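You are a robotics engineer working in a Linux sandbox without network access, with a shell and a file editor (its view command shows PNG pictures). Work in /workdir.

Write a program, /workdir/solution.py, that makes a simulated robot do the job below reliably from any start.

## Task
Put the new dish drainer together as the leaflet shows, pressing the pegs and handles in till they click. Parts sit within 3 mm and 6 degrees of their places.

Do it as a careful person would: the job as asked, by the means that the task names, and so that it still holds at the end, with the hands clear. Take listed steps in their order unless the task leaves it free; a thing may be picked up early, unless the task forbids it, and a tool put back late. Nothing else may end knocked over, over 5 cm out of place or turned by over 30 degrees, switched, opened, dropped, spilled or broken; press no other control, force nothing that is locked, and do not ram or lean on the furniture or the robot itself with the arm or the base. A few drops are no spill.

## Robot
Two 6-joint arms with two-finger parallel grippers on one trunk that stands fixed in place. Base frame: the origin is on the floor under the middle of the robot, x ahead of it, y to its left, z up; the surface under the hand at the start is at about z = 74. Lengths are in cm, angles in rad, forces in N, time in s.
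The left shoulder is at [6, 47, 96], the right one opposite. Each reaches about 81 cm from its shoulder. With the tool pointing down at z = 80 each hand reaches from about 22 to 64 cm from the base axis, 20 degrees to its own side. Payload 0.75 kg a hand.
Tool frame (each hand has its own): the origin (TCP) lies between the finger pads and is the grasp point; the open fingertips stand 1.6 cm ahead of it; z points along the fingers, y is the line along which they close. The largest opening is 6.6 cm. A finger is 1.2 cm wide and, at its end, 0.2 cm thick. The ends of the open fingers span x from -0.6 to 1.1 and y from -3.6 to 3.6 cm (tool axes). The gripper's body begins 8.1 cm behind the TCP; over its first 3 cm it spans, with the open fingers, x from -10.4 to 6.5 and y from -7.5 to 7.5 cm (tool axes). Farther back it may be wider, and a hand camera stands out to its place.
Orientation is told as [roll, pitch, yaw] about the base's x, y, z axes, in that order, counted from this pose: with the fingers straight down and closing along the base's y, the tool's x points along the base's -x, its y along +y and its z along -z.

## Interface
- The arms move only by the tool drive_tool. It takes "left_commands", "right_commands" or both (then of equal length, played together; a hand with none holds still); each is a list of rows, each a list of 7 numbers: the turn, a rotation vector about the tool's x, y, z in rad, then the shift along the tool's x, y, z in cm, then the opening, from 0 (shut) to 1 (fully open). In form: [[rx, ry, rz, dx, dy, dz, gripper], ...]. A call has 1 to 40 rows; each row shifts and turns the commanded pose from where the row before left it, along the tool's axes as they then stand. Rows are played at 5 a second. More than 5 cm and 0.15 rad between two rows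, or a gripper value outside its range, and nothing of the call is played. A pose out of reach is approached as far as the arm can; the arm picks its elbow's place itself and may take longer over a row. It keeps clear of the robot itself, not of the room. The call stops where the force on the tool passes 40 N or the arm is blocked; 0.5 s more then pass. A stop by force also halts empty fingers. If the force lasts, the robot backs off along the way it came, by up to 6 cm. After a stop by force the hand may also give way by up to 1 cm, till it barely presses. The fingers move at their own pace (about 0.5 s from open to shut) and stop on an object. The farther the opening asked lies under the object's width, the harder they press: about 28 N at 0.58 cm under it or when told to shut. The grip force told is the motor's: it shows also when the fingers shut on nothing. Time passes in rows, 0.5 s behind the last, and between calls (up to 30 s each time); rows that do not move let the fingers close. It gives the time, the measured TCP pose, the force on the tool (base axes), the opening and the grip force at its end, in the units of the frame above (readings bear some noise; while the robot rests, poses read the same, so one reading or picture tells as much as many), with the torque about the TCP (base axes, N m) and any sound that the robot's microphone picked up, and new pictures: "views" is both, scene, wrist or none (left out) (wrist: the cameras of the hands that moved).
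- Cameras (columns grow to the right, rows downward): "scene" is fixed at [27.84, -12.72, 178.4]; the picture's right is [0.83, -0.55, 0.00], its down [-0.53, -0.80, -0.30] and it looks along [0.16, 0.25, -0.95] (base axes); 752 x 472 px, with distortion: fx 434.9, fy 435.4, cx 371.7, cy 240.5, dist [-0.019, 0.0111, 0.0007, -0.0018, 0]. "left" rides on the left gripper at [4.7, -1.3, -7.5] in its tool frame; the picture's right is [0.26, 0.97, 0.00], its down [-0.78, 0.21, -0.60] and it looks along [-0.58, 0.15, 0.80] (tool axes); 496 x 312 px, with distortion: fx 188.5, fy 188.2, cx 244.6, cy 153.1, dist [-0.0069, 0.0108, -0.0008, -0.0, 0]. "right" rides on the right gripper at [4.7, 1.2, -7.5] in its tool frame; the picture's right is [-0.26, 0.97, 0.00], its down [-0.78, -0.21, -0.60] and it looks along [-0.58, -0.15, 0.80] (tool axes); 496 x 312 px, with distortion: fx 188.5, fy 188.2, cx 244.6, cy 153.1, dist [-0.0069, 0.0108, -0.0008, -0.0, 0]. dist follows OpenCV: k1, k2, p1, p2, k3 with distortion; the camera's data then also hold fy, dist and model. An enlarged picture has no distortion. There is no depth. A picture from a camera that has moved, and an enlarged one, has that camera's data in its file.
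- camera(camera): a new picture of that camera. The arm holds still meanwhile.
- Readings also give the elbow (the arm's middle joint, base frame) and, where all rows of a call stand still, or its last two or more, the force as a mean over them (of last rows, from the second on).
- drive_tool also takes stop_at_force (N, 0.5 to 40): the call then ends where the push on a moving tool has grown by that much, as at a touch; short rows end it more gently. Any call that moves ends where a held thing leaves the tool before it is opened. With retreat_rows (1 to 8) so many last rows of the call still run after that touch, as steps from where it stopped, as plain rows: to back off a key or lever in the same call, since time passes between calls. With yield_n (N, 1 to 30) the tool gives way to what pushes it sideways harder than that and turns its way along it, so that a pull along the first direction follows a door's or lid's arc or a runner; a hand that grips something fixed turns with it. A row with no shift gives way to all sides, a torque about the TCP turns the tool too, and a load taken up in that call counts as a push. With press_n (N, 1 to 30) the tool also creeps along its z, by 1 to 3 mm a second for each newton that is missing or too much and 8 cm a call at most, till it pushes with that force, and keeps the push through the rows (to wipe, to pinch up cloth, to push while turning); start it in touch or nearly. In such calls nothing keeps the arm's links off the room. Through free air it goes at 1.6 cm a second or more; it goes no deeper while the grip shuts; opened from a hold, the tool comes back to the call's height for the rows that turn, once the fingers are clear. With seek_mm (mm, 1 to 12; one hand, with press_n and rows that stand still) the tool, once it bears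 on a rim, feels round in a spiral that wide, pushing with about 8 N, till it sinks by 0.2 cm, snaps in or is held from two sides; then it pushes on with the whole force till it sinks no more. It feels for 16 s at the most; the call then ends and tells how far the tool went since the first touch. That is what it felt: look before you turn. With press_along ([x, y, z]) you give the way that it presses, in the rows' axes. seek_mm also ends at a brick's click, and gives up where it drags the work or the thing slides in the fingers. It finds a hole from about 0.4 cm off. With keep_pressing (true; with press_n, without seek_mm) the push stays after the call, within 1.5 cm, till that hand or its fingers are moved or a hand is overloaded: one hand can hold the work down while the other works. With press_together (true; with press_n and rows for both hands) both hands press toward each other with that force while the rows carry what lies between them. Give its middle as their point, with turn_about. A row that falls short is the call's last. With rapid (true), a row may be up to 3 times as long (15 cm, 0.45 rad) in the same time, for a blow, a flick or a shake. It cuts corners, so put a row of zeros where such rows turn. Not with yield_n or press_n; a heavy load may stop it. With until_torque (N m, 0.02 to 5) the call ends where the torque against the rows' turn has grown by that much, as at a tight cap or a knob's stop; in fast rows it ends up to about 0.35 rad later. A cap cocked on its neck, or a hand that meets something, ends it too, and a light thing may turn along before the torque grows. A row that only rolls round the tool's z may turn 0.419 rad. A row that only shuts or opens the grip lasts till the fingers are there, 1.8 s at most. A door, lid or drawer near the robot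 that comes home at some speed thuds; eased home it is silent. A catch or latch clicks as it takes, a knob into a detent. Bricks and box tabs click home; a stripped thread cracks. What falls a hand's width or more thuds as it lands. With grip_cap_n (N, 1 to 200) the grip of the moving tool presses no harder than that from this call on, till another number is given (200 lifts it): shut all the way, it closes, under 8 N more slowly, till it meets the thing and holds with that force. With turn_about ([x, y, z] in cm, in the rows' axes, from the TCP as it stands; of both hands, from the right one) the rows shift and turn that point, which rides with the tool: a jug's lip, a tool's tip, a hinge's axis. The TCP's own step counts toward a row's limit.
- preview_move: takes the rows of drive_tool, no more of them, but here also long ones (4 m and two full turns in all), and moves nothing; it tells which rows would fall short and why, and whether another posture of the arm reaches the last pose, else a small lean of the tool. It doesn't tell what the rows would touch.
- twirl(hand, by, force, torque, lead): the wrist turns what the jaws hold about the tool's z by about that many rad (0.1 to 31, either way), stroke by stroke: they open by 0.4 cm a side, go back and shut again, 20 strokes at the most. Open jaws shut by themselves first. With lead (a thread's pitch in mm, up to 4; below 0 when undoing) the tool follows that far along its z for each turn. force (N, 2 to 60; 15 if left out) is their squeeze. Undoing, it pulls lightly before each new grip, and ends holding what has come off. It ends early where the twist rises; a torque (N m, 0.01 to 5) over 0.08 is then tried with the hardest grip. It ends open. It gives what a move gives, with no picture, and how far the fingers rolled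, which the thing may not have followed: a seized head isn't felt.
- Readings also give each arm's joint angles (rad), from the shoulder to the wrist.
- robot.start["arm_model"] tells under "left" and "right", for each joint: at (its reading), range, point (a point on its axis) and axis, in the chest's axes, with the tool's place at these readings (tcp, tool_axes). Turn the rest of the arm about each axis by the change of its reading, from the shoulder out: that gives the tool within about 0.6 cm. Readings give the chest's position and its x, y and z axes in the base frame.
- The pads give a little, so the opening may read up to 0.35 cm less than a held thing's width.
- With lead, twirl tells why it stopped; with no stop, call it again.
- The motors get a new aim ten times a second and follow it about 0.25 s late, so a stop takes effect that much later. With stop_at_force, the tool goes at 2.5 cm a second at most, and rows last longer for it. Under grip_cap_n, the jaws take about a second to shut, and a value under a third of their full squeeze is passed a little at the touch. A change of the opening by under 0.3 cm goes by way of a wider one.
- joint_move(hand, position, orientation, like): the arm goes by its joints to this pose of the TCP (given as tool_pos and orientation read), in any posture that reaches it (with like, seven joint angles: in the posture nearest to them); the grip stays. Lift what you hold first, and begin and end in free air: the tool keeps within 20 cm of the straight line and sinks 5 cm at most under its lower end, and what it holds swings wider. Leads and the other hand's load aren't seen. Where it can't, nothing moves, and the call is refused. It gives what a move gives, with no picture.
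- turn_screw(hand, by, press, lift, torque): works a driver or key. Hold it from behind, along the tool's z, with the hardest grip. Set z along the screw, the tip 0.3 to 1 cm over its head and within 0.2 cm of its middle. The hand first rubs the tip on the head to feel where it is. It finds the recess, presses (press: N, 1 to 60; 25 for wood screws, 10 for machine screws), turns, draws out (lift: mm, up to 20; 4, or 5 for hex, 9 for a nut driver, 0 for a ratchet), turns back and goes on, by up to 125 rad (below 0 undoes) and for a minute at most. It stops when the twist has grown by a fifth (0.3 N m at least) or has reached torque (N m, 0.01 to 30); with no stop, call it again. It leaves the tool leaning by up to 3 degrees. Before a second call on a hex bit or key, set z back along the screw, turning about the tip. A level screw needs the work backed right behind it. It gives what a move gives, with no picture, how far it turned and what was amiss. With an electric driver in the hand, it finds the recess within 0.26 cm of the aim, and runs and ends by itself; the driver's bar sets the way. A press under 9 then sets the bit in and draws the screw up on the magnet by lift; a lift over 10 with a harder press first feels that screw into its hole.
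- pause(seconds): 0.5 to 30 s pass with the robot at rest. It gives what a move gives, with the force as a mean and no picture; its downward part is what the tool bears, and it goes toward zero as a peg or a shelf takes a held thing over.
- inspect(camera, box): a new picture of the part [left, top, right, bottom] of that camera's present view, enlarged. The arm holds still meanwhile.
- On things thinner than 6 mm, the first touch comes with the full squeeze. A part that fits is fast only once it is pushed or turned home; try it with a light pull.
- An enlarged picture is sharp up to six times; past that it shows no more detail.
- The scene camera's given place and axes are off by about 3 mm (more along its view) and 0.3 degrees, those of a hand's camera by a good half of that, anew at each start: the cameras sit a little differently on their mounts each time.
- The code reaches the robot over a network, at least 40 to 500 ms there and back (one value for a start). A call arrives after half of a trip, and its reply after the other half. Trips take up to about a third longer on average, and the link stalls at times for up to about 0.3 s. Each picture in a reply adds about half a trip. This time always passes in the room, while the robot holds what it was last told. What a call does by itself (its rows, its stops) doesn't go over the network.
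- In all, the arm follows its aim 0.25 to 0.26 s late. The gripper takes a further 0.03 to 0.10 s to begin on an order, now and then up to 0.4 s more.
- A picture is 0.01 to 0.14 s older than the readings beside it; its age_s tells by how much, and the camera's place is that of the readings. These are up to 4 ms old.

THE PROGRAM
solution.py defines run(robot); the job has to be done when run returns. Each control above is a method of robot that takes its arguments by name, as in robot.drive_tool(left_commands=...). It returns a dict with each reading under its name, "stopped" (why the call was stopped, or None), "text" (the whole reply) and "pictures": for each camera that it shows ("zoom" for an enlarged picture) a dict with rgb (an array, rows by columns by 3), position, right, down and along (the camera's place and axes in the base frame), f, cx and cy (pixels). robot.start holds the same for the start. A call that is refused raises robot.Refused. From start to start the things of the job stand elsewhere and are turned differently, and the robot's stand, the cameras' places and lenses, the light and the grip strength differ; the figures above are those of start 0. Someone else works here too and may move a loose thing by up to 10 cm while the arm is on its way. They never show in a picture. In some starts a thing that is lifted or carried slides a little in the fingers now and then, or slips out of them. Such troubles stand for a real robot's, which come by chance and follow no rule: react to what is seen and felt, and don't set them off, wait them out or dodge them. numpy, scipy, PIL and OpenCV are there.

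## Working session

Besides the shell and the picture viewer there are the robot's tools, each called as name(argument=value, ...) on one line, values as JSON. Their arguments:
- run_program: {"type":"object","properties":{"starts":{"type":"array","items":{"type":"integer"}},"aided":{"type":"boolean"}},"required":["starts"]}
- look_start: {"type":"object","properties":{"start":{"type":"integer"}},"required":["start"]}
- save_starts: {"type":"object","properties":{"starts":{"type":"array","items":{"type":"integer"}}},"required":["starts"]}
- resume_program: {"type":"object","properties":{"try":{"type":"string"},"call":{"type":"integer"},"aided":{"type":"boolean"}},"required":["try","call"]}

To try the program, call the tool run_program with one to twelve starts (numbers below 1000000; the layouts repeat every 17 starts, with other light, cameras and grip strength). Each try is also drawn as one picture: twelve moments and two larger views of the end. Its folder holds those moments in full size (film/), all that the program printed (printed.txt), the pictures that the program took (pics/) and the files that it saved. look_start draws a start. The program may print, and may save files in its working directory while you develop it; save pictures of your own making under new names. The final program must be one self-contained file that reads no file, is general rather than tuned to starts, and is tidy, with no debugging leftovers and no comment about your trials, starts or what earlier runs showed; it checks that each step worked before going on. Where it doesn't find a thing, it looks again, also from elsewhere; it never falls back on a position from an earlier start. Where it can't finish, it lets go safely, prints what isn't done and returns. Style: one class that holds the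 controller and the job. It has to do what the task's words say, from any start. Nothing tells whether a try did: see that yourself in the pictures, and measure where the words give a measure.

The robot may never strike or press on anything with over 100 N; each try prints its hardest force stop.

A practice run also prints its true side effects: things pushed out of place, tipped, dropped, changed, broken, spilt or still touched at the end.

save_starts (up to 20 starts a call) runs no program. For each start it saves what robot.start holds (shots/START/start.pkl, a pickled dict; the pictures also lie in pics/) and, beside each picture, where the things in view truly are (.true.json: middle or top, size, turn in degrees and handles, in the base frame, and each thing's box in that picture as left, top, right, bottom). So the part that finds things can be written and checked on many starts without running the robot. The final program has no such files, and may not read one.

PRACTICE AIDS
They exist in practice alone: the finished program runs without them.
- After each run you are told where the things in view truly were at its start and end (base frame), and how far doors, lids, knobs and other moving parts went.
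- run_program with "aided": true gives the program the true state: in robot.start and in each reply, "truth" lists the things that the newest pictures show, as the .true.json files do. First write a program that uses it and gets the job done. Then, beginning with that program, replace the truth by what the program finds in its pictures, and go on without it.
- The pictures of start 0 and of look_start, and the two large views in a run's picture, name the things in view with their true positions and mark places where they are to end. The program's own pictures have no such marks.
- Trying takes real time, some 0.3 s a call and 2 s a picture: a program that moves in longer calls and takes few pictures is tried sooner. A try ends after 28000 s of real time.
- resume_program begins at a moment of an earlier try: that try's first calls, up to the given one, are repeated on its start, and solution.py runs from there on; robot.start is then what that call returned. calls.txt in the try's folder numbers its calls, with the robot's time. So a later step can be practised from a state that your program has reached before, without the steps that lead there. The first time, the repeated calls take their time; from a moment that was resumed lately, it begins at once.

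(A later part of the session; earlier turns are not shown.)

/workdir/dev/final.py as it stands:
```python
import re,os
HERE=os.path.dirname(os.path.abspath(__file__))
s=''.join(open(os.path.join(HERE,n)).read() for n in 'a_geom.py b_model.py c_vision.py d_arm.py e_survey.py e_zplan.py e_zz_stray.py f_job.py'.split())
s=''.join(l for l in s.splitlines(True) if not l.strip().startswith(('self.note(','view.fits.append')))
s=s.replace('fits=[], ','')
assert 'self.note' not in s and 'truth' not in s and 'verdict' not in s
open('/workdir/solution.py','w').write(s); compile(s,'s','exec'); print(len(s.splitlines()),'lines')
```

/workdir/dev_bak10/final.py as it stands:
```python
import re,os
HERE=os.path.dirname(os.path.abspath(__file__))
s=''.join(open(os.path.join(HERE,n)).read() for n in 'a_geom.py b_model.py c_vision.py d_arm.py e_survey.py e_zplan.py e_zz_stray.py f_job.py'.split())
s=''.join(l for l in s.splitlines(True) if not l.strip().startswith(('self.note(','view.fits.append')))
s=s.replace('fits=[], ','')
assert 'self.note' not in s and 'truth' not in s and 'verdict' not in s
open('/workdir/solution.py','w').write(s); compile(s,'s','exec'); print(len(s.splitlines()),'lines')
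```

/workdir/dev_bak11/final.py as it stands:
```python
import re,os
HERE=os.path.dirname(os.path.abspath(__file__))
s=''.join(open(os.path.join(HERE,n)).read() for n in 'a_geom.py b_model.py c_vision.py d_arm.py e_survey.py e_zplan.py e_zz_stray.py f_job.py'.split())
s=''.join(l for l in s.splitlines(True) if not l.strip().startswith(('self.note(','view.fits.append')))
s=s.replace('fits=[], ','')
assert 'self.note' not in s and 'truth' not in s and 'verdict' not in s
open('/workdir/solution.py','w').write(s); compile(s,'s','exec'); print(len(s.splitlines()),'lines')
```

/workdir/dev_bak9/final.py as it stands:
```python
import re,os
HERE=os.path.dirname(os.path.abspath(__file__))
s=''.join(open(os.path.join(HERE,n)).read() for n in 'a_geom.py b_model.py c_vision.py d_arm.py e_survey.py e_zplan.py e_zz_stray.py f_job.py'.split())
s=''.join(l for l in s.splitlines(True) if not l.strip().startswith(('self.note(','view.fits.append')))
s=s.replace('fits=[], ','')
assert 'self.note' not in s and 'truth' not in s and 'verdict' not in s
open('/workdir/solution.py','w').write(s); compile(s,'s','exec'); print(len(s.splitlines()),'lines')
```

run_program(starts=[112,113,114,115,116,117,118,119,120,121,122,123], aided=true)

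```text
start 112: the program ran to its end; ended at 1763 s after 747 calls; force stops 0; side effects: none; picture: runs/039_start112/film.png
truly, at the start (base frame, cm): drainer base middle [55.5, -0.3, 75.2], turned -89.0 degrees; tall plate hoop middle [60.1, 38.9, 79.1], turned -88.0 degrees; tall plate hoop middle [46.4, 31.3, 79.1], turned -88.0 degrees; tall plate hoop middle [60.7, 24.9, 79.1], turned -88.0 degrees; low plate hoop middle [46.1, 38.3, 77.7], turned -88.0 degrees; low plate hoop middle [60.4, 31.9, 77.7], turned -88.0 degrees; low plate hoop middle [46.7, 24.3, 77.7], turned -88.0 degrees; cutlery cup middle [46.9, -36.4, 79.1], turned -11.0 degrees; cutlery cup middle [34.9, -5.4, 78.7], turned 138.0 degrees; tumbler peg middle [41.3, -24.5, 79.1], turned 90.0 degrees; tumbler peg middle [41.4, -29.5, 79.1], turned 90.0 degrees; tumbler peg middle [41.4, -34.5, 79.1], turned 90.0 degrees; tumbler peg middle [41.4, -39.5, 79.1], turned 90.0 degrees; drainer handle middle [57.9, -33.8, 77.6], turned -90.0 degrees; drainer handle middle [57.9, -39.8, 77.6], turned -90.0 degrees; peg packing tray middle [51.9, -31.9, 74.8], turned -90.0 degrees
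truly, at the end (base frame, cm): drainer base middle [47.2, -0.9, 75.2], turned -29.0 degrees; tall plate hoop middle [41.5, 7.1, 79.2], turned -29.0 degrees; tall plate hoop middle [44.1, 5.7, 79.2], turned -29.0 degrees; tall plate hoop middle [39.0, 8.5, 79.2], turned -29.0 degrees; low plate hoop middle [46.6, 4.3, 77.8], turned -29.0 degrees; low plate hoop middle [51.6, 1.4, 77.8], turned -29.0 degrees; low plate hoop middle [49.1, 2.9, 77.8], turned -29.0 degrees; cutlery cup middle [59.0, 0.8, 79.2], turned 151.0 degrees; cutlery cup middle [55.6, -5.3, 79.2], turned 151.0 degrees; tumbler peg middle [41.3, -24.5, 79.1], turned 90.0 degrees; tumbler peg middle [41.3, -29.5, 79.1], turned 90.0 degrees; tumbler peg middle [41.3, -34.5, 79.1], turned 90.0 degrees; tumbler peg middle [41.4, -39.5, 79.1], turned 90.0 degrees; drainer handle middle [60.5, -8.3, 77.7], turned -29.0 degrees; drainer handle middle [57.9, -39.8, 77.6], turned -90.0 degrees
dropped by the harness
the low hoop has slipped out of the fingers
the fingers missed the low hoop
the fingers missed the low hoop
dropped by the harness
the cup does not go in
Not done: a handle does not sit in its socket; a peg does not sit in its socket; a peg does not sit in its socket; a peg does not sit in its socket; a peg does not sit in its socket

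start 113: the program ran to its end; ended at 1490 s after 564 calls; force stops 0; side effects: none; picture: runs/039_start113/film.png
truly, at the start (base frame, cm): drainer base middle [49.1, -4.7, 75.2], turned -86.0 degrees; tall plate hoop middle [54.7, 33.7, 79.1], turned -89.0 degrees; tall plate hoop middle [40.8, 26.5, 79.1], turned -89.0 degrees; tall plate hoop middle [55.0, 19.7, 79.1], turned -89.0 degrees; low plate hoop middle [40.7, 33.5, 77.7], turned -89.0 degrees; low plate hoop middle [54.8, 26.7, 77.7], turned -89.0 degrees; low plate hoop middle [41.0, 19.5, 77.7], turned -89.0 degrees; cutlery cup middle [29.3, -7.4, 78.7], turned 164.0 degrees; cutlery cup middle [50.1, -30.3, 79.1], turned -19.0 degrees; tumbler peg middle [35.0, -29.0, 79.1], turned 90.0 degrees; tumbler peg middle [35.0, -34.0, 79.1], turned 90.0 degrees; tumbler peg middle [35.0, -39.0, 79.1], turned 90.0 degrees; tumbler peg middle [35.0, -44.0, 79.1], turned 90.0 degrees; drainer handle middle [51.5, -38.5, 77.6], turned -90.0 degrees; drainer handle middle [51.5, -44.5, 77.6], turned -90.0 degrees; hoop packing tray middle [47.8, 26.6, 74.8], turned -89.0 degrees
truly, at the end (base frame, cm): drainer base middle [40.6, -4.6, 75.2], turned -49.0 degrees; tall plate hoop middle [38.0, 4.9, 79.2], turned 131.0 degrees; tall plate hoop middle [36.1, 7.0, 79.2], turned 131.0 degrees; tall plate hoop middle [39.9, 2.6, 79.2], turned 131.0 degrees; low plate hoop middle [43.7, -1.8, 77.8], turned 131.0 degrees; low plate hoop middle [41.8, 0.4, 77.8], turned 131.0 degrees; low plate hoop middle [45.5, -4.0, 77.8], turned 131.0 degrees; cutlery cup middle [52.3, -7.2, 79.2], turned 41.0 degrees; cutlery cup middle [46.9, -11.7, 79.2], turned 41.0 degrees; tumbler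 peg middle [37.6, -15.5, 75.7], turned -147.0 degrees; tumbler peg middle [37.5, -12.0, 79.2], turned 40.0 degrees; tumbler peg middle [32.8, -6.6, 79.2], turned 41.0 degrees; tumbler peg middle [28.1, -1.2, 79.2], turned -109.0 degrees; drainer handle middle [30.7, 6.9, 77.7], turned -49.0 degrees; drainer handle middle [50.5, -16.2, 77.7], turned -49.0 degrees
dropped by the harness
dropped by the harness
the peg has slipped out of the fingers
the fallen peg cannot be picked up
the fallen peg cannot be picked up
the fallen peg cannot be picked up
the fallen peg cannot be picked up
Not done: a peg does not sit in its socket

start 114: the program ran to its end; ended at 1563 s after 673 calls; force stops 0; side effects: none; picture: runs/039_start114/film.png
truly, at the start (base frame, cm): drainer base middle [44.5, 1.2, 75.2], turned 1.0 degrees; tall plate hoop middle [53.8, 41.6, 79.1], turned -93.0 degrees; tall plate hoop middle [39.4, 35.5, 79.1], turned -93.0 degrees; tall plate hoop middle [52.9, 27.6, 79.1], turned -93.0 degrees; low plate hoop middle [39.8, 42.4, 77.7], turned -93.0 degrees; low plate hoop middle [53.3, 34.6, 77.7], turned -93.0 degrees; low plate hoop middle [39.0, 28.5, 77.7], turned -93.0 degrees; cutlery cup middle [43.9, -21.4, 79.1], turned 42.0 degrees; cutlery cup middle [33.0, -44.8, 78.7], turned 95.0 degrees; tumbler peg middle [37.1, -19.2, 79.1], turned 93.0 degrees; tumbler peg middle [37.4, -24.2, 79.1], turned 93.0 degrees; tumbler peg middle [37.6, -29.2, 79.1], turned 93.0 degrees; tumbler peg middle [37.8, -34.2, 79.1], turned 93.0 degrees; drainer handle middle [54.1, -28.0, 77.6], turned -87.0 degrees; drainer handle middle [54.3, -34.0, 77.6], turned -87.0 degrees; peg packing tray middle [48.0, -26.3, 74.8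], turned -87.0 degrees
truly, at the end (base frame, cm): drainer base middle [42.2, 2.0, 75.2], turned -15.0 degrees; tall plate hoop middle [34.6, 8.3, 79.2], turned 165.0 degrees; tall plate hoop middle [31.8, 9.1, 79.2], turned -14.0 degrees; tall plate hoop middle [37.4, 7.6, 79.2], turned 165.0 degrees; low plate hoop middle [43.1, 6.2, 77.8], turned -15.0 degrees; low plate hoop middle [45.8, 5.4, 77.8], turned 165.0 degrees; low plate hoop middle [40.2, 6.9, 77.8], turned -15.0 degrees; cutlery cup middle [51.4, -0.1, 79.2], turned -15.0 degrees; cutlery cup middle [53.2, 6.6, 79.2], turned 75.0 degrees; tumbler peg middle [29.9, -2.2, 79.2], turned 76.0 degrees; tumbler peg middle [37.0, -4.2, 79.2], turned -169.0 degrees; tumbler peg middle [43.7, -6.0, 79.2], turned 136.0 degrees; tumbler peg middle [50.7, -7.7, 79.2], turned 74.0 degrees; drainer handle middle [56.9, -1.8, 77.7], turned -14.0 degrees; drainer handle middle [27.5, 5.8, 77.7], turned -15.0 degrees
dropped by the harness
the tall hoop has slipped out of the fingers
dropped by the harness
the peg has slipped out of the fingers
The drainer is put together.

start 115: the program ran to its end; ended at 1435 s after 599 calls; force stops 0; side effects: none; picture: runs/039_start115/film.png
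truly, at the start (base frame, cm): drainer base middle [42.1, -4.7, 75.2], turned -94.0 degrees; tall plate hoop middle [54.2, 33.1, 79.1], turned -91.0 degrees; tall plate hoop middle [40.2, 26.3, 79.1], turned -91.0 degrees; tall plate hoop middle [54.1, 19.1, 79.1], turned -91.0 degrees; low plate hoop middle [40.2, 33.3, 77.7], turned -91.0 degrees; low plate hoop middle [54.2, 26.1, 77.7], turned -91.0 degrees; low plate hoop middle [40.1, 19.3, 77.7], turned -91.0 degrees; cutlery cup middle [55.6, -33.5, 79.1], turned 102.0 degrees; cutlery cup middle [43.4, -38.2, 79.1], turned -112.0 degrees; tumbler peg middle [35.5, -31.4, 79.1], turned 95.0 degrees; tumbler peg middle [35.9, -36.3, 79.1], turned 95.0 degrees; tumbler peg middle [36.4, -41.3, 79.1], turned 95.0 degrees; tumbler peg middle [36.8, -46.3, 79.1], turned 95.0 degrees; drainer handle middle [52.8, -39.3, 77.6], turned -85.0 degrees; drainer handle middle [53.3, -45.3, 77.6], turned -85.0 degrees; hoop packing tray middle [47.2, 26.2, 74.8], turned -91.0 degrees
truly, at the end (base frame, cm): drainer base middle [41.5, -6.1, 75.2], turned -34.0 degrees; tall plate hoop middle [36.5, 2.3, 79.2], turned 146.0 degrees; tall plate hoop middle [34.1, 3.9, 79.2], turned 146.0 degrees; tall plate hoop middle [38.9, 0.7, 79.2], turned 146.0 degrees; low plate hoop middle [43.7, -2.5, 77.8], turned -34.0 degrees; low plate hoop middle [41.3, -0.9, 77.8], turned 146.0 degrees; low plate hoop middle [46.1, -4.1, 77.8], turned 146.0 degrees; cutlery cup middle [49.5, -11.2, 79.2], turned 56.0 degrees; cutlery cup middle [53.4, -5.4, 79.2], turned -124.0 degrees; tumbler peg middle [46.5, -18.1, 79.2], turned 56.0 degrees; tumbler peg middle [40.5, -14.1, 79.2], turned 56.0 degrees; tumbler peg middle [34.5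, -10.1, 79.2], turned 57.0 degrees; tumbler peg middle [28.5, -6.1, 79.2], turned 57.0 degrees; drainer handle middle [28.9, 2.3, 77.7], turned -34.0 degrees; drainer handle middle [54.1, -14.6, 77.7], turned -34.0 degrees
dropped by the harness
the tall hoop has slipped out of the fingers
dropped by the harness
the low hoop has slipped out of the fingers
The drainer is put together.

start 116: the program ran to its end; ended at 1938 s after 772 calls; force stops 0; side effects: none; picture: runs/039_start116/film.png
truly, at the start (base frame, cm): drainer base middle [47.7, 7.7, 75.2], turned -173.0 degrees; tall plate hoop middle [58.6, 41.6, 79.1], turned -93.0 degrees; tall plate hoop middle [44.3, 35.5, 79.1], turned -93.0 degrees; tall plate hoop middle [57.8, 27.7, 79.1], turned -93.0 degrees; low plate hoop middle [44.7, 42.4, 77.7], turned -93.0 degrees; low plate hoop middle [58.2, 34.7, 77.7], turned -93.0 degrees; low plate hoop middle [43.8, 28.5, 77.7], turned -93.0 degrees; cutlery cup middle [50.4, -25.6, 79.1], turned 10.0 degrees; cutlery cup middle [42.3, -10.6, 78.7], turned -14.0 degrees; tumbler peg middle [39.7, -21.5, 79.1], turned 92.0 degrees; tumbler peg middle [39.9, -26.5, 79.1], turned 92.0 degrees; tumbler peg middle [40.1, -31.5, 79.1], turned 92.0 degrees; tumbler peg middle [40.3, -36.5, 79.1], turned 92.0 degrees; drainer handle middle [56.5, -30.4, 77.6], turned -88.0 degrees; drainer handle middle [56.8, -36.4, 77.6], turned -88.0 degrees; peg packing tray middle [50.5, -28.6, 74.8], turned -88.0 degrees
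truly, at the end (base frame, cm): drainer base middle [46.4, 1.3, 75.2], turned -26.0 degrees; tall plate hoop middle [40.3, 9.0, 79.2], turned -26.0 degrees; tall plate hoop middle [37.6, 10.2, 79.2], turned -26.0 degrees; tall plate hoop middle [42.9, 7.7, 79.2], turned -26.0 degrees; low plate hoop middle [48.1, 5.2, 77.8], turned -26.0 degrees; low plate hoop middle [45.5, 6.5, 77.8], turned -26.0 degrees; low plate hoop middle [50.7, 3.9, 77.8], turned -26.0 degrees; cutlery cup middle [55.0, -2.6, 79.2], turned -26.0 degrees; cutlery cup middle [58.1, 3.7, 79.2], turned 64.0 degrees; tumbler peg middle [53.0, -9.9, 79.2], turned 124.0 degrees; tumbler peg middle [46.5, -6.9, 79.2], turned 155.0 degrees; tumbler peg middle [40.1, -3.6, 79.2], turned 125.0 degrees; tumbler peg middle [33.5, -0.5, 79.2], turned 33.0 degrees; drainer handle middle [60.1, -5.3, 77.7], turned -26.0 degrees; drainer handle middle [32.7, 8.0, 77.7], turned -26.0 degrees
dropped by the harness
the cup has slipped out of the fingers
the right arm was stopped: stopped in row 13 (right hand): the held thing left the tool; the commanded pose is now the measured one
the cup has slipped out of the fingers
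The drainer is put together.

start 117: the program ran to its end; ended at 1381 s after 613 calls; force stops 0; side effects: none; picture: runs/039_start117/film.png
truly, at the start (base frame, cm): drainer base middle [50.8, 0.3, 75.2], turned -84.0 degrees; tall plate hoop middle [52.5, 40.2, 79.1], turned -86.0 degrees; tall plate hoop middle [39.0, 32.2, 79.1], turned -86.0 degrees; tall plate hoop middle [53.5, 26.2, 79.1], turned -86.0 degrees; low plate hoop middle [38.5, 39.2, 77.7], turned -86.0 degrees; low plate hoop middle [53.0, 33.2, 77.7], turned -86.0 degrees; low plate hoop middle [39.5, 25.2, 77.7], turned -86.0 degrees; cutlery cup middle [42.3, -29.2, 79.1], turned -99.0 degrees; cutlery cup middle [32.2, -47.4, 78.7], turned -147.0 degrees; tumbler peg middle [35.0, -24.0, 79.1], turned 90.0 degrees; tumbler peg middle [35.0, -29.0, 79.1], turned 90.0 degrees; tumbler peg middle [35.0, -34.0, 79.1], turned 90.0 degrees; tumbler peg middle [35.0, -39.0, 79.1], turned 90.0 degrees; drainer handle middle [51.5, -33.5, 77.6], turned -90.0 degrees; peg packing tray middle [45.5, -31.5, 74.8], turned -90.0 degrees; hoop packing tray middle [46.0, 32.7, 74.8], turned -86.0 degrees
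truly, at the end (base frame, cm): drainer base middle [42.3, -0.7, 75.2], turned -29.0 degrees; tall plate hoop middle [36.6, 7.4, 79.2], turned -29.0 degrees; tall plate hoop middle [34.1, 8.8, 79.2], turned -29.0 degrees; tall plate hoop middle [39.1, 6.0, 79.2], turned -29.0 degrees; low plate hoop middle [44.2, 3.1, 77.8], turned -29.0 degrees; low plate hoop middle [41.6, 4.5, 77.8], turned 151.0 degrees; low plate hoop middle [46.7, 1.7, 77.8], turned -29.0 degrees; cutlery cup middle [50.6, -5.1, 79.2], turned -29.0 degrees; cutlery cup middle [54.1, 1.0, 79.2], turned -119.0 degrees; tumbler peg middle [35.6, -5.1, 79.2], turned -90.0 degrees; tumbler peg middle [41.8, -8.6, 79.3], turned 31.0 degrees; tumbler peg middle [48.1, -12.2, 79.2], turned 121.0 degrees; tumbler peg middle [29.4, -1.7, 79.2], turned -5.0 degrees; drainer handle middle [29.0, 6.8, 77.7], turned -30.0 degrees; drainer handle middle [55.5, -8.1, 77.7], turned -29.0 degrees
dropped by the harness
the cup has slipped out of the fingers
dropped by the harness
the peg has slipped out of the fingers
The drainer is put together.

start 118: the program ran to its end; ended at 1914 s after 750 calls; force stops 0; side effects: none; picture: runs/039_start118/film.png
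truly, at the start (base frame, cm): drainer base middle [49.1, 11.0, 75.2], turned -87.0 degrees; tall plate hoop middle [52.5, 48.5, 79.1], turned -90.0 degrees; tall plate hoop middle [38.5, 41.5, 79.1], turned -90.0 degrees; tall plate hoop middle [52.5, 34.5, 79.1], turned -90.0 degrees; low plate hoop middle [38.5, 48.5, 77.7], turned -90.0 degrees; low plate hoop middle [52.5, 41.5, 77.7], turned -90.0 degrees; low plate hoop middle [38.5, 34.5, 77.7], turned -90.0 degrees; cutlery cup middle [55.0, -15.0, 79.1], turned -90.0 degrees; cutlery cup middle [34.4, -39.3, 78.7], turned 34.0 degrees; tumbler peg middle [35.0, -14.0, 79.1], turned 90.0 degrees; tumbler peg middle [35.0, -19.0, 79.1], turned 90.0 degrees; tumbler peg middle [35.0, -24.0, 79.1], turned 90.0 degrees; tumbler peg middle [35.0, -29.0, 79.1], turned 90.0 degrees; drainer handle middle [51.5, -23.5, 77.6], turned -90.0 degrees; drainer handle middle [51.5, -29.5, 77.6], turned -90.0 degrees; hoop packing tray middle [45.5, 41.5, 74.8], turned -90.0 degrees
truly, at the end (base frame, cm): drainer base middle [39.8, 4.9, 75.2], turned -5.0 degrees; tall plate hoop middle [34.1, 9.6, 79.2], turned -5.0 degrees; tall plate hoop middle [28.4, 10.1, 79.2], turned -5.0 degrees; tall plate hoop middle [31.3, 9.9, 79.2], turned -5.0 degrees; low plate hoop middle [39.9, 9.1, 77.8], turned -5.0 degrees; low plate hoop middle [42.8, 8.8, 77.8], turned -5.0 degrees; low plate hoop middle [37.1, 9.4, 77.8], turned -5.0 degrees; cutlery cup middle [49.9, 11.2, 79.2], turned 85.0 degrees; cutlery cup middle [49.3, 4.2, 79.2], turned -5.0 degrees; tumbler peg middle [28.5, -1.4, 80.2], turned -125.0 degrees; tumbler peg middle [35.4, -2.0, 79.2], turned 115.0 degrees; tumbler peg middle [42.7, -2.6, 79.2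], turned 145.0 degrees; tumbler peg middle [49.8, -3.2, 79.2], turned 143.0 degrees; drainer handle middle [54.9, 3.5, 77.7], turned -5.0 degrees; drainer handle middle [24.6, 6.2, 77.7], turned 174.0 degrees
dropped by the harness
the handle has slipped out of the fingers
the right arm was stopped: stopped in row 12 (right hand): the held thing left the tool; the commanded pose is now the measured one
the handle has slipped out of the fingers
dropped by the harness
the peg has slipped out of the fingers
the fallen peg cannot be picked up
the fallen peg cannot be picked up
Not done: a peg does not sit in its socket

start 119: the program ran to its end; ended at 1223 s after 577 calls; force stops 0; side effects: none; picture: runs/039_start119/film.png
truly, at the start (base frame, cm): drainer base middle [57.1, 14.8, 75.2], turned 93.0 degrees; tall plate hoop middle [60.8, 52.8, 79.1], turned -89.0 degrees; tall plate hoop middle [46.9, 45.7, 79.1], turned -89.0 degrees; tall plate hoop middle [60.9, 38.8, 79.1], turned -89.0 degrees; low plate hoop middle [46.8, 52.7, 77.7], turned -89.0 degrees; low plate hoop middle [60.9, 45.8, 77.7], turned -89.0 degrees; low plate hoop middle [46.9, 38.7, 77.7], turned -89.0 degrees; cutlery cup middle [34.6, 0.5, 78.7], turned -128.0 degrees; cutlery cup middle [33.0, 15.2, 78.7], turned -95.0 degrees; tumbler peg middle [39.9, -11.8, 79.1], turned 94.0 degrees; tumbler peg middle [40.2, -16.8, 79.1], turned 94.0 degrees; tumbler peg middle [40.5, -21.8, 79.1], turned 94.0 degrees; tumbler peg middle [40.9, -26.8, 79.1], turned 94.0 degrees; drainer handle middle [57.0, -20.2, 77.6], turned -86.0 degrees; drainer handle middle [57.3, -26.2, 77.6], turned -86.0 degrees; peg packing tray middle [50.8, -18.6, 74.8], turned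 -86.0 degrees
truly, at the end (base frame, cm): drainer base middle [44.6, 6.9, 75.2], turned -7.0 degrees; tall plate hoop middle [36.3, 12.2, 79.2], turned 173.0 degrees; tall plate hoop middle [33.4, 12.6, 79.2], turned 173.0 degrees; tall plate hoop middle [39.2, 11.9, 79.2], turned -7.0 degrees; low plate hoop middle [45.0, 11.1, 77.8], turned -7.0 degrees; low plate hoop middle [47.8, 10.7, 77.8], turned -7.0 degrees; low plate hoop middle [42.1, 11.5, 77.8], turned -7.0 degrees; cutlery cup middle [54.9, 12.8, 79.2], turned -7.0 degrees; cutlery cup middle [54.0, 5.9, 79.2], turned 173.0 degrees; tumbler peg middle [32.9, 1.0, 79.2], turned 143.0 degrees; tumbler peg middle [40.1, 0.2, 79.2], turned 143.0 degrees; tumbler peg middle [47.2, -0.7, 79.2], turned 144.0 degrees; tumbler peg middle [54.4, -1.6, 79.2], turned 53.0 degrees; drainer handle middle [29.5, 8.8, 77.7], turned -8.0 degrees; drainer handle middle [59.7, 5.0, 77.7], turned -7.0 degrees
dropped by the harness
the tall hoop has slipped out of the fingers
dropped by the harness
the tall hoop has slipped out of the fingers
The drainer is put together.

start 120: the program ran to its end; ended at 1387 s after 659 calls; force stops 0; side effects: none; picture: runs/039_start120/film.png
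truly, at the start (base frame, cm): drainer base middle [53.1, 4.8, 75.2], turned 178.0 degrees; tall plate hoop middle [64.2, 38.9, 79.1], turned -86.0 degrees; tall plate hoop middle [50.7, 30.9, 79.1], turned -86.0 degrees; tall plate hoop middle [65.2, 24.9, 79.1], turned -86.0 degrees; low plate hoop middle [50.2, 37.9, 77.7], turned -86.0 degrees; low plate hoop middle [64.7, 31.9, 77.7], turned -86.0 degrees; low plate hoop middle [51.2, 23.9, 77.7], turned -86.0 degrees; cutlery cup middle [38.5, -26.5, 78.7], turned -86.0 degrees; cutlery cup middle [37.5, -36.1, 78.7], turned 14.0 degrees; tumbler peg middle [47.2, -23.6, 79.1], turned 91.0 degrees; tumbler peg middle [47.3, -28.6, 79.1], turned 91.0 degrees; tumbler peg middle [47.4, -33.6, 79.1], turned 91.0 degrees; tumbler peg middle [47.4, -38.6, 79.1], turned 91.0 degrees; drainer handle middle [63.9, -32.8, 77.6], turned -89.0 degrees; drainer handle middle [64.0, -38.8, 77.6], turned -89.0 degrees; peg packing tray middle [57.8, -30.9, 74.8], turned -89.0 degrees
truly, at the end (base frame, cm): drainer base middle [51.6, -3.6, 75.2], turned -15.0 degrees; tall plate hoop middle [44.0, 2.7, 79.2], turned -14.0 degrees; tall plate hoop middle [41.3, 3.5, 79.2], turned -14.0 degrees; tall plate hoop middle [46.8, 2.0, 79.2], turned -15.0 degrees; low plate hoop middle [52.5, 0.5, 77.8], turned -15.0 degrees; low plate hoop middle [55.3, -0.2, 77.8], turned -15.0 degrees; low plate hoop middle [49.7, 1.3, 77.8], turned 166.0 degrees; cutlery cup middle [62.6, 1.0, 79.2], turned 75.0 degrees; cutlery cup middle [60.8, -5.8, 79.2], turned -105.0 degrees; tumbler peg middle [39.3, -7.8, 79.2], turned 46.0 degrees; tumbler peg middle [46.2, -9.7, 79.2], turned 106.0 degrees; tumbler peg middle [53.2, -11.5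, 79.2], turned 137.0 degrees; tumbler peg middle [60.2, -13.3, 79.2], turned -169.0 degrees; drainer handle middle [36.9, 0.2, 77.7], turned -15.0 degrees; drainer handle middle [66.3, -7.4, 77.7], turned -15.0 degrees
dropped by the harness
the low hoop has slipped out of the fingers
dropped by the harness
the cup has slipped out of the fingers
The drainer is put together.

start 121: the program ran to its end; ended at 1750 s after 726 calls; force stops 0; side effects: none; picture: runs/039_start121/film.png
truly, at the start (base frame, cm): drainer base middle [52.5, 14.1, 75.2], turned -88.0 degrees; tall plate hoop middle [60.0, 55.0, 79.1], turned -88.0 degrees; tall plate hoop middle [46.3, 47.5, 79.1], turned -88.0 degrees; tall plate hoop middle [60.6, 41.0, 79.1], turned -88.0 degrees; low plate hoop middle [46.1, 54.5, 77.7], turned -88.0 degrees; low plate hoop middle [60.3, 48.0, 77.7], turned -88.0 degrees; low plate hoop middle [46.6, 40.5, 77.7], turned -88.0 degrees; cutlery cup middle [58.1, -12.7, 79.1], turned -60.0 degrees; cutlery cup middle [34.1, 2.3, 78.7], turned -104.0 degrees; tumbler peg middle [40.5, -9.8, 79.1], turned 91.0 degrees; tumbler peg middle [40.5, -14.8, 79.1], turned 91.0 degrees; tumbler peg middle [40.6, -19.8, 79.1], turned 91.0 degrees; tumbler peg middle [40.7, -24.8, 79.1], turned 91.0 degrees; drainer handle middle [57.1, -19.0, 77.6], turned -89.0 degrees; drainer handle middle [57.2, -25.0, 77.6], turned -89.0 degrees; peg packing tray middle [51.1, -17.1, 74.8], turned -89.0 degrees
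truly, at the end (base frame, cm): drainer base middle [44.3, 8.0, 75.2], turned -7.0 degrees; tall plate hoop middle [38.8, 12.9, 79.2], turned 173.0 degrees; tall plate hoop middle [33.0, 13.6, 79.2], turned -7.0 degrees; tall plate hoop middle [35.9, 13.3, 79.2], turned -7.0 degrees; low plate hoop middle [44.6, 12.2, 77.8], turned -7.0 degrees; low plate hoop middle [47.5, 11.8, 77.8], turned -7.0 degrees; low plate hoop middle [41.7, 12.6, 77.8], turned -7.0 degrees; cutlery cup middle [53.7, 7.1, 79.2], turned 83.0 degrees; cutlery cup middle [54.5, 14.0, 79.2], turned -7.0 degrees; tumbler peg middle [32.7, 2.2, 79.2], turned 96.0 degrees; tumbler peg middle [39.9, 1.2, 79.2], turned 135.0 degrees; tumbler peg middle [47.0, 0.5, 79.2], turned 144.0 degrees; tumbler peg middle [54.1, -0.4, 79.2], turned 54.0 degrees; drainer handle middle [29.2, 9.8, 77.7], turned -7.0 degrees; drainer handle middle [59.4, 6.3, 77.7], turned -7.0 degrees
dropped by the harness
the tall hoop has slipped out of the fingers
dropped by the harness
the peg has slipped out of the fingers
the peg is not where it should stand
the peg is not where it should stand
The drainer is put together.

start 122: the program ran to its end; ended at 1567 s after 616 calls; force stops 0; side effects: none; picture: runs/039_start122/film.png
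truly, at the start (base frame, cm): drainer base middle [47.3, -3.9, 75.2], turned -89.0 degrees; tall plate hoop middle [54.5, 33.9, 79.1], turned -90.0 degrees; tall plate hoop middle [40.5, 26.9, 79.1], turned -90.0 degrees; tall plate hoop middle [54.5, 19.9, 79.1], turned -90.0 degrees; low plate hoop middle [40.5, 33.9, 77.7], turned -90.0 degrees; low plate hoop middle [54.5, 26.9, 77.7], turned -90.0 degrees; low plate hoop middle [40.5, 19.9, 77.7], turned -90.0 degrees; cutlery cup middle [54.6, -31.5, 79.1], turned -89.0 degrees; cutlery cup middle [30.3, -12.7, 78.7], turned -110.0 degrees; tumbler peg middle [34.6, -31.0, 79.1], turned 91.0 degrees; tumbler peg middle [34.7, -36.0, 79.1], turned 91.0 degrees; tumbler peg middle [34.9, -41.0, 79.1], turned 91.0 degrees; tumbler peg middle [35.0, -46.0, 79.1], turned 91.0 degrees; drainer handle middle [51.5, -46.1, 77.6], turned -89.0 degrees; hoop packing tray middle [47.5, 26.9, 74.8], turned -90.0 degrees; peg packing tray middle [45.3, -38.3, 74.8], turned -89.0 degrees
truly, at the end (base frame, cm): drainer base middle [39.8, -6.5, 75.2], turned -60.0 degrees; tall plate hoop middle [38.9, 3.3, 79.2], turned 120.0 degrees; tall plate hoop middle [37.5, 5.8, 79.2], turned 121.0 degrees; tall plate hoop middle [40.4, 0.8, 79.2], turned 120.0 degrees; low plate hoop middle [43.3, -4.2, 77.8], turned -59.0 degrees; low plate hoop middle [41.9, -1.7, 77.8], turned 120.0 degrees; low plate hoop middle [44.8, -6.7, 77.8], turned 120.0 degrees; cutlery cup middle [50.8, -11.1, 79.2], turned -60.0 degrees; cutlery cup middle [44.8, -14.6, 79.2], turned 120.0 degrees; tumbler peg middle [35.4, -13.2, 79.2], turned 30.0 degrees; tumbler peg middle [31.7, -7.0, 79.2], turned 31.0 degrees; tumbler peg middle [28.2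, -0.7, 79.2], turned 30.0 degrees; tumbler peg middle [39.1, -19.5, 79.2], turned 102.0 degrees; drainer handle middle [32.2, 6.6, 77.7], turned -60.0 degrees; drainer handle middle [47.5, -19.6, 77.7], turned -59.0 degrees
dropped by the harness
the low hoop has slipped out of the fingers
dropped by the harness
the peg has slipped out of the fingers
The drainer is put together.

start 123: the program ran to its end; ended at 1434 s after 716 calls; force stops 0; side effects: none; picture: runs/039_start123/film.png
truly, at the start (base frame, cm): drainer base middle [56.6, 14.3, 75.2], turned -93.0 degrees; tall plate hoop middle [61.8, 52.1, 79.1], turned -90.0 degrees; tall plate hoop middle [47.8, 45.1, 79.1], turned -90.0 degrees; tall plate hoop middle [61.7, 38.1, 79.1], turned -90.0 degrees; low plate hoop middle [47.8, 52.1, 77.7], turned -90.0 degrees; low plate hoop middle [61.8, 45.1, 77.7], turned -90.0 degrees; low plate hoop middle [47.7, 38.1, 77.7], turned -90.0 degrees; cutlery cup middle [54.8, -34.0, 78.7], turned -57.0 degrees; cutlery cup middle [38.7, 13.3, 78.7], turned -132.0 degrees; tumbler peg middle [45.0, -9.0, 79.1], turned 90.0 degrees; tumbler peg middle [45.0, -14.0, 79.1], turned 90.0 degrees; tumbler peg middle [45.0, -19.0, 79.1], turned 90.0 degrees; tumbler peg middle [45.0, -24.0, 79.1], turned 90.0 degrees; drainer handle middle [61.5, -18.5, 77.6], turned -90.0 degrees; drainer handle middle [61.5, -24.5, 77.6], turned -90.0 degrees; hoop packing tray middle [54.8, 45.1, 74.8], turned -90.0 degrees
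truly, at the end (base frame, cm): drainer base middle [46.0, 8.9, 75.2], turned -5.0 degrees; tall plate hoop middle [37.5, 13.9, 79.2], turned 175.0 degrees; tall plate hoop middle [34.6, 14.2, 79.2], turned -5.0 degrees; tall plate hoop middle [40.4, 13.7, 79.2], turned -5.0 degrees; low plate hoop middle [46.2, 13.2, 77.8], turned -5.0 degrees; low plate hoop middle [43.3, 13.4, 77.8], turned -6.0 degrees; low plate hoop middle [49.1, 12.9, 77.8], turned 175.0 degrees; cutlery cup middle [56.1, 15.2, 79.2], turned 175.0 degrees; cutlery cup middle [55.4, 8.2, 79.2], turned -5.0 degrees; tumbler peg middle [34.5, 2.6, 79.2], turned 114.0 degrees; tumbler peg middle [41.6, 2.0, 79.2], turned 144.0 degrees; tumbler peg middle [48.8, 1.4, 79.2], turned 146.0 degrees; tumbler peg middle [56.2, 0.9, 79.2], turned 56.0 degrees; drainer handle middle [30.8, 10.4, 77.7], turned -5.0 degrees; drainer handle middle [61.1, 7.5, 77.7], turned -5.0 degrees
dropped by the harness
the tall hoop has slipped out of the fingers
the tall hoop does not go in
dropped by the harness
the handle has slipped out of the fingers
The drainer is put together.
```

```bash
cd /workdir; python dev/final.py; cp solution.py clean_v2.py; for s in 112 113 118 116 121; do echo == $s; grep -E "DROP|RESCUE|SET|PLACED|DELIVER|REVISIT|TROUBLE|VERDICT|TIMECAP|ASIDE" runs/039_start$s/log.txt | grep -v "DELIVER .* base" | cut -c1-190; done
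```

```text
2147 lines
== 112
12/7 ASIDE right 0.00 [35.3 -5.6] [ 43.5 -53. ] 
400/185 DROP low [45.99 37.94 86.32] 
403/187 TROUBLE dropped by the harness 
408/188 TROUBLE the low hoop has slipped out of the fingers 
424/196 PLACED low None True False [-0.02 -0.04 0.13 | 0.0 0.0 0.0] 75.37 
424/196 RESCUE low left 2.84 80 8.28 
457/211 SET low 3.02 [41.33 53.83 74.6 ] 90.00 20.02 
516/232 PLACED low None True True [-0.09 -0.36 0.39 | 5.1 -2.5 -0.0] 90.01 
516/232 RESCUE low left 4.20 80 22.93 
553/246 TROUBLE the fingers missed the low hoop 
584/257 PLACED low None True True [-0.09 -0.36 0.41 | 4.6 -2.7 -0.0] 90.01 
584/257 RESCUE low left 4.28 27 0.01 
627/274 SET low 2.70 [43.   46.92 74.6 ] 90.00 0.70 
680/295 PLACED low None True True [-0.10 -0.35 0.57 | 3.8 2.6 0.0] 90.00 
680/295 RESCUE low left 2.75 34 36.67 
719/311 SET low 1.24 [37.5 56.  74. ] 0.00 54.51 
784/334 PLACED low None True True [-0.07 -0.43 0.73 | -2.5 1.0 -0.0] 90.00 
784/334 RESCUE low left 4.07 79 22.92 
824/349 TROUBLE the fingers missed the low hoop 
882/367 PLACED low None True True [-0.09 -0.51 0.92 | -2.0 2.0 -0.0] 90.00 
882/367 RESCUE low left 4.73 58 0.00 
920/384 SET low 3.08 [42.32 58.84 74.6 ] 90.00 2.73 
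975/406 PLACED low None True True [-0.05 -0.21 0.27 | -2.1 -0.3 0.0] 90.00 
975/406 RESCUE low left 3.15 64 36.67 
1010/421 SET low 1.59 [37.5 47.5 74. ] 0.00 58.22 
1067/441 PLACED low None True True [-0.12 -0.20 0.50 | 0.6 1.6 0.0] 0.00 
1067/441 RESCUE low left 0.51 0 0.00 
1242/518 DROP cup [45.85 -9.54 77.3 ] 
1245/520 TROUBLE dropped by the harness 
1537/644 TROUBLE the cup does not go in 
1546/648 SET cup 0.01 [ 53.5 -54.   73.9] 0.00 8.12 
1600/665 PLACED cup None False True [-0.04 0.07 0.16 | -0.2 0.1 0.0] 0.00 
1755/735 TIMECAP 
1763/736 END 9 VERDICT [('handle', np.float64(30.42), 0.05, 0), ('peg', np.float64(23.61), -0.0, 0), ('peg', np.float64(19.06), -0.0, 0), ('peg', np.float64(16.52), -0.0, 0), ('peg', np.floa
== 113
13/7 ASIDE right 0.00 [29.69 -6.8 ] [ 43.  -55.5] 
54/16 DROP cup [29.85 -6.71 76.55] 
58/18 TROUBLE dropped by the harness 
66/23 SET cup 0.00 [30.5 -6.5 73.9] 0.00 0.57 
140/44 PLACED cup None False True [0.03 -0.03 0.05 | -0.3 -0.5 0.0] 0.00 
140/44 ASIDE right 0.00 [31.2  -5.88] [ 43.  -55.5] 
1312/526 DROP peg [ 42.43 -16.73  82.84] 
1316/528 TROUBLE dropped by the harness 
1325/530 TROUBLE the peg has slipped out of the fingers 
1340/536 PLACED peg None True False [0.00 0.00 0.00 | 0.0 0.0 0.0] 93.76 
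1340/536 RESCUE peg right 10003.11 24 90.00 
1340/536 TROUBLE the fallen peg cannot be picked up 
1380/543 PLACED peg None True False [0.00 0.00 0.00 | 0.0 0.0 0.0] 94.50 
1380/543 RESCUE peg right 10003.12 24 90.00 
1380/543 TROUBLE the fallen peg cannot be picked up 
1422/550 PLACED peg None True False [0.00 0.00 0.00 | 0.0 0.0 0.0] 94.59 
1422/550 RESCUE peg right 10003.20 24 90.00 
1422/550 TROUBLE the fallen peg cannot be picked up 
1463/557 PLACED peg None True False [0.00 0.00 0.00 | 0.0 0.0 0.0] 94.29 
1463/557 RESCUE peg right 10003.17 24 90.00 
1463/557 TROUBLE the fallen peg cannot be picked up 
1489/558 END 13 VERDICT [('peg', np.float64(5.05), -3.4, 97)] 
== 118
604/271 DROP handle [42.58 -2.86 85.15] 
607/273 TROUBLE dropped by the harness 
613/274 TROUBLE the handle has slipped out of the fingers 
627/280 PLACED handle None True False [0.00 0.00 0.00 | 0.0 0.0 0.0] 123.78 
627/280 RESCUE handle right 5.23 14 8.02 
675/298 SET handle 2.91 [ 45.13 -45.28  74.63] 90.00 25.52 
727/316 PLACED handle None True True [-0.12 0.14 0.49 | 1.2 3.5 -0.0] 90.00 
727/316 RESCUE handle right 2.77 53 36.67 
772/332 TROUBLE the right arm was stopped: stopped in row 12 (right hand): the held thing left the tool; the commanded pose is now the measured one 
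785/335 TROUBLE the handle has slipped out of the fingers 
800/341 PLACED handle None True True [-0.14 0.17 0.53 | -0.0 2.6 0.0] 90.00 
800/341 RESCUE handle right 3.01 23 36.67 
847/359 SET handle 1.21 [ 48.5 -52.   74. ] 0.00 54.30 
904/378 PLACED handle None True True [-0.11 -0.00 0.00 | -0.1 2.2 0.0] 0.00 
904/378 RESCUE handle right 0.71 0 11.46 
1426/608 DROP peg [28.26 -1.6  80.09] 
1429/610 TROUBLE dropped by the harness 
1439/612 TROUBLE the peg has slipped out of the fingers 
1507/634 PLACED peg None True False [0.00 0.00 0.00 | 0.0 0.0 0.0] 56.21 
1507/634 RESCUE peg left 10000.51 0 56.21 
1507/634 TROUBLE the fallen peg cannot be picked up 
1887/730 PLACED peg None True False [0.00 0.00 0.00 | 0.0 0.0 0.0] 58.51 
1887/730 RESCUE peg left 10000.51 0 58.51 
1887/730 TROUBLE the fallen peg cannot be picked up 
1887/730 TIMECAP 
1913/731 END 13 VERDICT [('peg', np.float64(0.11), 1.1, 1)] 
== 116
12/7 ASIDE right 0.00 [ 42.12 -11.23] [ 44. -48.] 
597/263 DROP cup [39.11 -8.98 87.16] 
600/265 TROUBLE dropped by the harness 
608/266 TROUBLE the cup has slipped out of the fingers 
624/272 PLACED cup None True False [0.00 0.00 0.00 | 0.0 0.0 0.0] 87.52 
624/272 RESCUE cup right 3.53 18 5.52 
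660/286 SET cup 2.00 [ 53.5  -49.25  76.6 ] 90.00 0.61 
720/304 PLACED cup None True True [-0.10 0.13 0.21 | -1.4 -0.3 0.0] 90.00 
720/304 RESCUE cup right 2.00 23 36.67 
766/321 SET cup 0.33 [ 46.  -56.   73.9] 0.00 54.11 
836/341 PLACED cup None True True [-0.32 0.45 0.81 | -0.9 -1.5 0.0] 180.00 
836/341 RESCUE cup right 4.01 28 44.16 
875/356 SET cup 2.27 [ 46.   -60.75  76.6 ] 90.00 46.19 
941/376 PLACED cup None True True [-0.00 0.01 -0.08 | -1.3 1.8 -0.0] 90.00 
941/376 RESCUE cup right 2.00 9 27.50 
986/392 SET cup 0.39 [ 41.  -52.5  73.9] 0.00 62.66 
1053/411 PLACED cup None True True [-0.09 0.26 0.64 | 0.2 0.4 -0.0] 180.00 
1053/411 RESCUE cup right 4.02 27 44.16 
1092/427 SET cup 2.31 [ 36.   -60.75  76.6 ] 90.00 46.24 
1155/446 PLACED cup None True True [-0.04 0.10 0.06 | -2.4 1.8 0.0] 90.00 
1155/446 RESCUE cup right 2.00 12 36.67 
1196/462 SET cup 0.31 [ 53.5 -54.   73.9] 0.00 51.63 
1261/482 PLACED cup None True True [-0.21 0.31 0.70 | -0.0 0.1 -0.0] 180.00 
1261/482 RESCUE cup right 4.00 29 64.22 
1312/497 TROUBLE the right arm was stopped: stopped in row 13 (right hand): the held thing left the tool; the commanded pose is now the measured one 
1320/499 TROUBLE the cup has slipped out of the fingers 
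1337/505 PLACED cup None True False [-0.20 0.19 0.51 | 0.0 0.0 0.0] 86.02 
1337/505 RESCUE cup right 3.38 9 24.11 
1372/519 SET cup 0.40 [ 43.5 -47.   73.9] 0.00 63.31 
1438/539 PLACED cup None False True [-0.07 0.08 0.27 | -0.3 0.1 0.0] 0.00 
1937/762 END 14 VERDICT ok 
== 121
11/7 ASIDE left 0.09 [34.35  2.28] [34.5 38.5] 
238/109 DROP tall [55.13 46.22 86.59] 
241/111 TROUBLE dropped by the harness 
246/112 TROUBLE the tall hoop has slipped out of the fingers 
261/120 PLACED tall None True False [0.00 0.00 0.00 | 0.0 0.0 0.0] 97.44 
261/120 RESCUE tall left 4.31 80 30.35 
298/135 SET tall 4.85 [66.97 12.5  74.6 ] 90.00 20.81 
351/156 PLACED tall None True True [-0.03 0.02 0.14 | 0.5 -0.6 0.0] 90.00 
351/156 RESCUE tall left 3.39 32 27.50 
395/173 SET tall 1.63 [57.5 23.5 74. ] 0.00 64.74 
466/198 PLACED tall None True True [-0.10 0.02 -0.06 | 0.3 1.5 -0.0] 0.00 
466/198 RESCUE tall left 0.77 5 13.34 
1178/544 DROP peg [ 39.47 -11.21  86.4 ] 
1182/546 TROUBLE dropped by the harness 
1186/547 TROUBLE the peg has slipped out of the fingers 
1207/553 PLACED peg None True False [0.00 0.00 0.00 | 0.0 0.0 0.0] 100.90 
1207/553 RESCUE peg right 2.50 9 27.57 
1257/568 SET peg 0.91 [ 46.  -46.5  74. ] 0.00 64.94 
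1336/588 PLACED peg None True False [0.00 0.00 0.00 | 0.0 0.0 0.0] 91.09 
1336/588 RESCUE peg right 2.77 22 27.50 
1387/605 SET peg 0.89 [ 47.5 -22.5  74.4] 0.00 62.57 
1465/625 PLACED peg None True True [0.06 -0.45 -0.91 | 0.3 1.1 -16.7] 0.00 
1465/625 RESCUE peg right 0.50 0 0.00 
1602/668 TROUBLE the peg is not where it should stand 
1626/675 TROUBLE the peg is not where it should stand 
1656/683 PLACED peg None True False [0.00 0.00 0.00 | 0.0 0.0 0.0] 20.30 
1656/683 RESCUE peg right 1.51 3 8.40 
1750/718 END 14 VERDICT ok 
```

```bash
cd /workdir; for s in 114 115 117 119 120 122 123; do echo == $s; grep -E "DROP|RESCUE|SET|PLACED|DELIVER|REVISIT|TROUBLE|VERDICT|TIMECAP" runs/039_start$s/log.txt | grep -v "DELIVER .* base" | cut -c1-130; done
```

```text
== 114
199/85 DROP tall [45.25 21.19 86.79] 
201/87 TROUBLE dropped by the harness 
206/88 TROUBLE the tall hoop has slipped out of the fingers 
222/96 PLACED tall None True False [0.00 0.00 0.00 | 0.0 0.0 0.0] 82.49 
222/96 RESCUE tall left 4.64 56 32.71 
260/113 SET tall 9.47 [35.79 60.13 74.6 ] 90.00 25.72 
316/134 PLACED tall None True True [-0.01 -0.06 0.15 | 0.3 1.2 0.0] 90.00 
316/134 RESCUE tall left 4.53 59 17.19 
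358/152 SET tall 2.75 [39.21 51.87 74.6 ] 90.00 16.12 
416/174 PLACED tall None True True [-0.01 -0.09 -0.19 | 3.8 1.7 -0.0] 90.00 
416/174 RESCUE tall left 2.68 34 36.67 
463/193 SET tall 0.84 [37.5 56.  74. ] 0.00 54.72 
520/213 PLACED tall None True True [-0.03 -0.05 -0.08 | -1.2 0.5 -0.0] 0.00 
520/213 RESCUE tall left 0.63 1 6.88 
1220/552 DROP peg [ 37.3  -24.98  86.28] 
1223/554 TROUBLE dropped by the harness 
1229/555 TROUBLE the peg has slipped out of the fingers 
1246/561 PLACED peg None True True [-0.05 0.04 0.42 | 28.8 88.2 1.5] 90.00 
1246/561 RESCUE peg right 3.48 21 27.50 
1296/576 SET peg 1.57 [ 44.5 -31.5  74.4] 0.00 62.42 
1362/594 PLACED peg None True True [-0.10 -0.07 -0.45 | -3.1 0.3 173.3] 0.00 
1362/594 RESCUE peg right 0.64 1 11.46 
1562/666 END 14 VERDICT ok 
== 115
239/91 DROP tall [54.08 19.22 80.22] 
242/93 TROUBLE dropped by the harness 
250/95 TROUBLE the tall hoop has slipped out of the fingers 
267/103 PLACED tall hoop_tray False False [-0.28 0.02 0.05 | 0.5 0.5 -0.0] 0.00 
417/167 DROP low [40.47  6.56 84.76] 
420/169 TROUBLE dropped by the harness 
430/171 TROUBLE the low hoop has slipped out of the fingers 
446/179 PLACED low None True False [0.00 0.00 0.00 | 0.0 0.0 0.0] 87.89 
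446/179 RESCUE low left 28.62 28 2.95 
491/194 SET low 2.77 [39.   49.42 74.6 ] 90.00 1.65 
564/218 PLACED low None True True [-0.05 -0.16 0.09 | 4.7 1.2 -0.0] 90.01 
564/218 RESCUE low left 2.70 34 36.68 
611/235 SET low 1.13 [41.  44.5 74. ] 0.00 58.66 
677/257 PLACED low None True True [-0.07 -0.16 0.21 | -1.3 0.7 0.0] 0.00 
677/257 RESCUE low left 0.63 2 6.88 
758/293 REVISIT low left 
776/297 REVISIT tall left 
789/301 REVISIT tall left 
1434/594 END 14 VERDICT ok 
== 117
445/214 DROP cup [ 32.34 -44.85  86.47] 
448/216 TROUBLE dropped by the harness 
453/217 TROUBLE the cup has slipped out of the fingers 
473/224 PLACED cup None True False [-0.04 0.26 0.44 | 0.0 0.0 0.0] 90.51 
473/224 RESCUE cup right 5.70 30 25.55 
514/241 SET cup 2.10 [ 50.   -51.25  76.6 ] 90.00 25.96 
573/260 PLACED cup None True True [-0.02 0.03 0.01 | -0.6 -0.6 0.0] 90.00 
573/260 RESCUE cup right 2.00 9 27.50 
611/274 SET cup 0.38 [ 50.  -56.   73.9] 0.00 60.18 
680/295 PLACED cup None False True [0.04 -0.02 -0.01 | -0.1 -0.4 0.0] 0.00 
1060/470 DROP peg [ 34.15 -36.57  86.29] 
1063/472 TROUBLE dropped by the harness 
1068/473 TROUBLE the peg has slipped out of the fingers 
1091/479 PLACED peg None True False [0.00 0.00 0.00 | 0.0 0.0 0.0] 0.67 
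1091/479 RESCUE peg right 0.96 1 11.76 
1380/608 END 14 VERDICT ok 
== 119
241/101 DROP tall [32.99 16.86 87.56] 
243/103 TROUBLE dropped by the harness 
248/104 TROUBLE the tall hoop has slipped out of the fingers 
262/112 PLACED tall None True False [0.00 0.00 0.00 | 0.0 0.0 0.0] 92.58 
262/112 RESCUE tall left 4.39 62 30.15 
295/127 SET tall 1.83 [36.  30.5 74. ] 0.00 62.99 
341/147 PLACED tall None True True [0.00 -0.01 -0.06 | -0.5 0.0 -0.0] 0.00 
341/147 RESCUE tall left 0.50 0 0.00 
508/214 DROP tall [44.47 16.84 82.96] 
511/216 TROUBLE dropped by the harness 
518/218 TROUBLE the tall hoop has slipped out of the fingers 
531/226 PLACED tall base False False [-0.14 0.08 0.03 | 0.7 0.7 0.2] 0.00 
531/226 REVISIT tall left 
1223/573 END 14 VERDICT ok 
== 120
315/148 DROP low [49.94 25.21 85.07] 
318/150 TROUBLE dropped by the harness 
323/151 TROUBLE the low hoop has slipped out of the fingers 
338/159 PLACED low None True False [0.00 0.00 0.00 | 0.0 0.0 0.0] 93.18 
338/159 RESCUE low left 4.51 27 3.82 
376/175 SET low 2.70 [49.   46.92 74.6 ] 90.00 1.65 
427/195 PLACED low None True True [-0.07 -0.23 0.19 | 4.3 1.4 0.0] 90.00 
427/195 RESCUE low left 2.69 34 36.67 
468/212 SET low 0.86 [47.5 56.  74. ] 0.00 57.19 
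526/233 PLACED low None True True [-0.03 -0.19 0.27 | -0.5 -0.3 -0.0] 0.00 
526/233 RESCUE low left 0.50 0 0.00 
556/246 DELIVER low hoop_tray 0.00 
748/343 DROP cup [ 39.09 -24.93  86.34] 
751/345 TROUBLE dropped by the harness 
756/346 TROUBLE the cup has slipped out of the fingers 
771/353 PLACED cup None False True [0.04 0.00 0.01 | 0.0 -0.5 0.0] 0.00 
1387/654 END 14 VERDICT ok 
== 122
418/167 DROP low [39.31  5.05 87.12] 
422/169 TROUBLE dropped by the harness 
431/170 TROUBLE the low hoop has slipped out of the fingers 
448/178 PLACED low None True False [0.00 0.00 0.00 | 0.0 0.0 0.0] 60.34 
448/178 RESCUE low right 3.40 52 7.03 
497/193 SET low 1.97 [ 52. -56.  74.] 0.00 58.50 
560/214 PLACED low None True True [-0.25 0.66 0.50 | 1.1 1.0 -0.0] 0.00 
560/214 RESCUE low right 1.17 6 20.63 
651/253 REVISIT low left 
671/257 REVISIT tall left 
1080/426 DROP peg [ 39.83 -19.73  84.03] 
1084/428 TROUBLE dropped by the harness 
1093/430 TROUBLE the peg has slipped out of the fingers 
1107/436 PLACED peg None True False [0.00 0.00 0.00 | 0.0 0.0 0.0] 92.09 
1107/436 RESCUE peg right 2.72 9 27.50 
1160/453 SET peg 0.89 [ 46. -56.  74.] 0.00 62.32 
1237/476 PLACED peg None True True [0.11 -0.31 -0.26 | -0.3 -0.2 -100.4] 0.00 
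1237/476 RESCUE peg right 0.64 1 11.46 
1566/611 END 14 VERDICT ok 
== 123
178/83 DROP tall [48.82 22.51 78.83] 
181/85 TROUBLE dropped by the harness 
188/87 TROUBLE the tall hoop has slipped out of the fingers 
202/95 PLACED tall None True False [0.00 0.00 0.00 | 0.0 0.0 0.0] 92.74 
202/95 RESCUE tall left 6.84 62 30.36 
240/112 SET tall 3.40 [63. 15. 74.] 0.00 65.59 
291/133 PLACED tall None True True [-0.12 -0.04 0.14 | -0.0 0.9 -0.0] 0.00 
291/133 RESCUE tall left 2.13 11 29.39 
417/212 TROUBLE the tall hoop does not go in 
492/255 REVISIT tall left 
994/508 DROP handle [34.8  11.13 77.42] 
996/510 TROUBLE dropped by the harness 
1005/512 TROUBLE the handle has slipped out of the fingers 
1095/538 PLACED handle None True False [-0.04 -0.13 0.57 | 0.0 0.0 0.0] 15.48 
1095/538 RESCUE handle left 1.84 0 15.33 
1174/575 REVISIT tall left 
1434/706 END 14 VERDICT ok 
```

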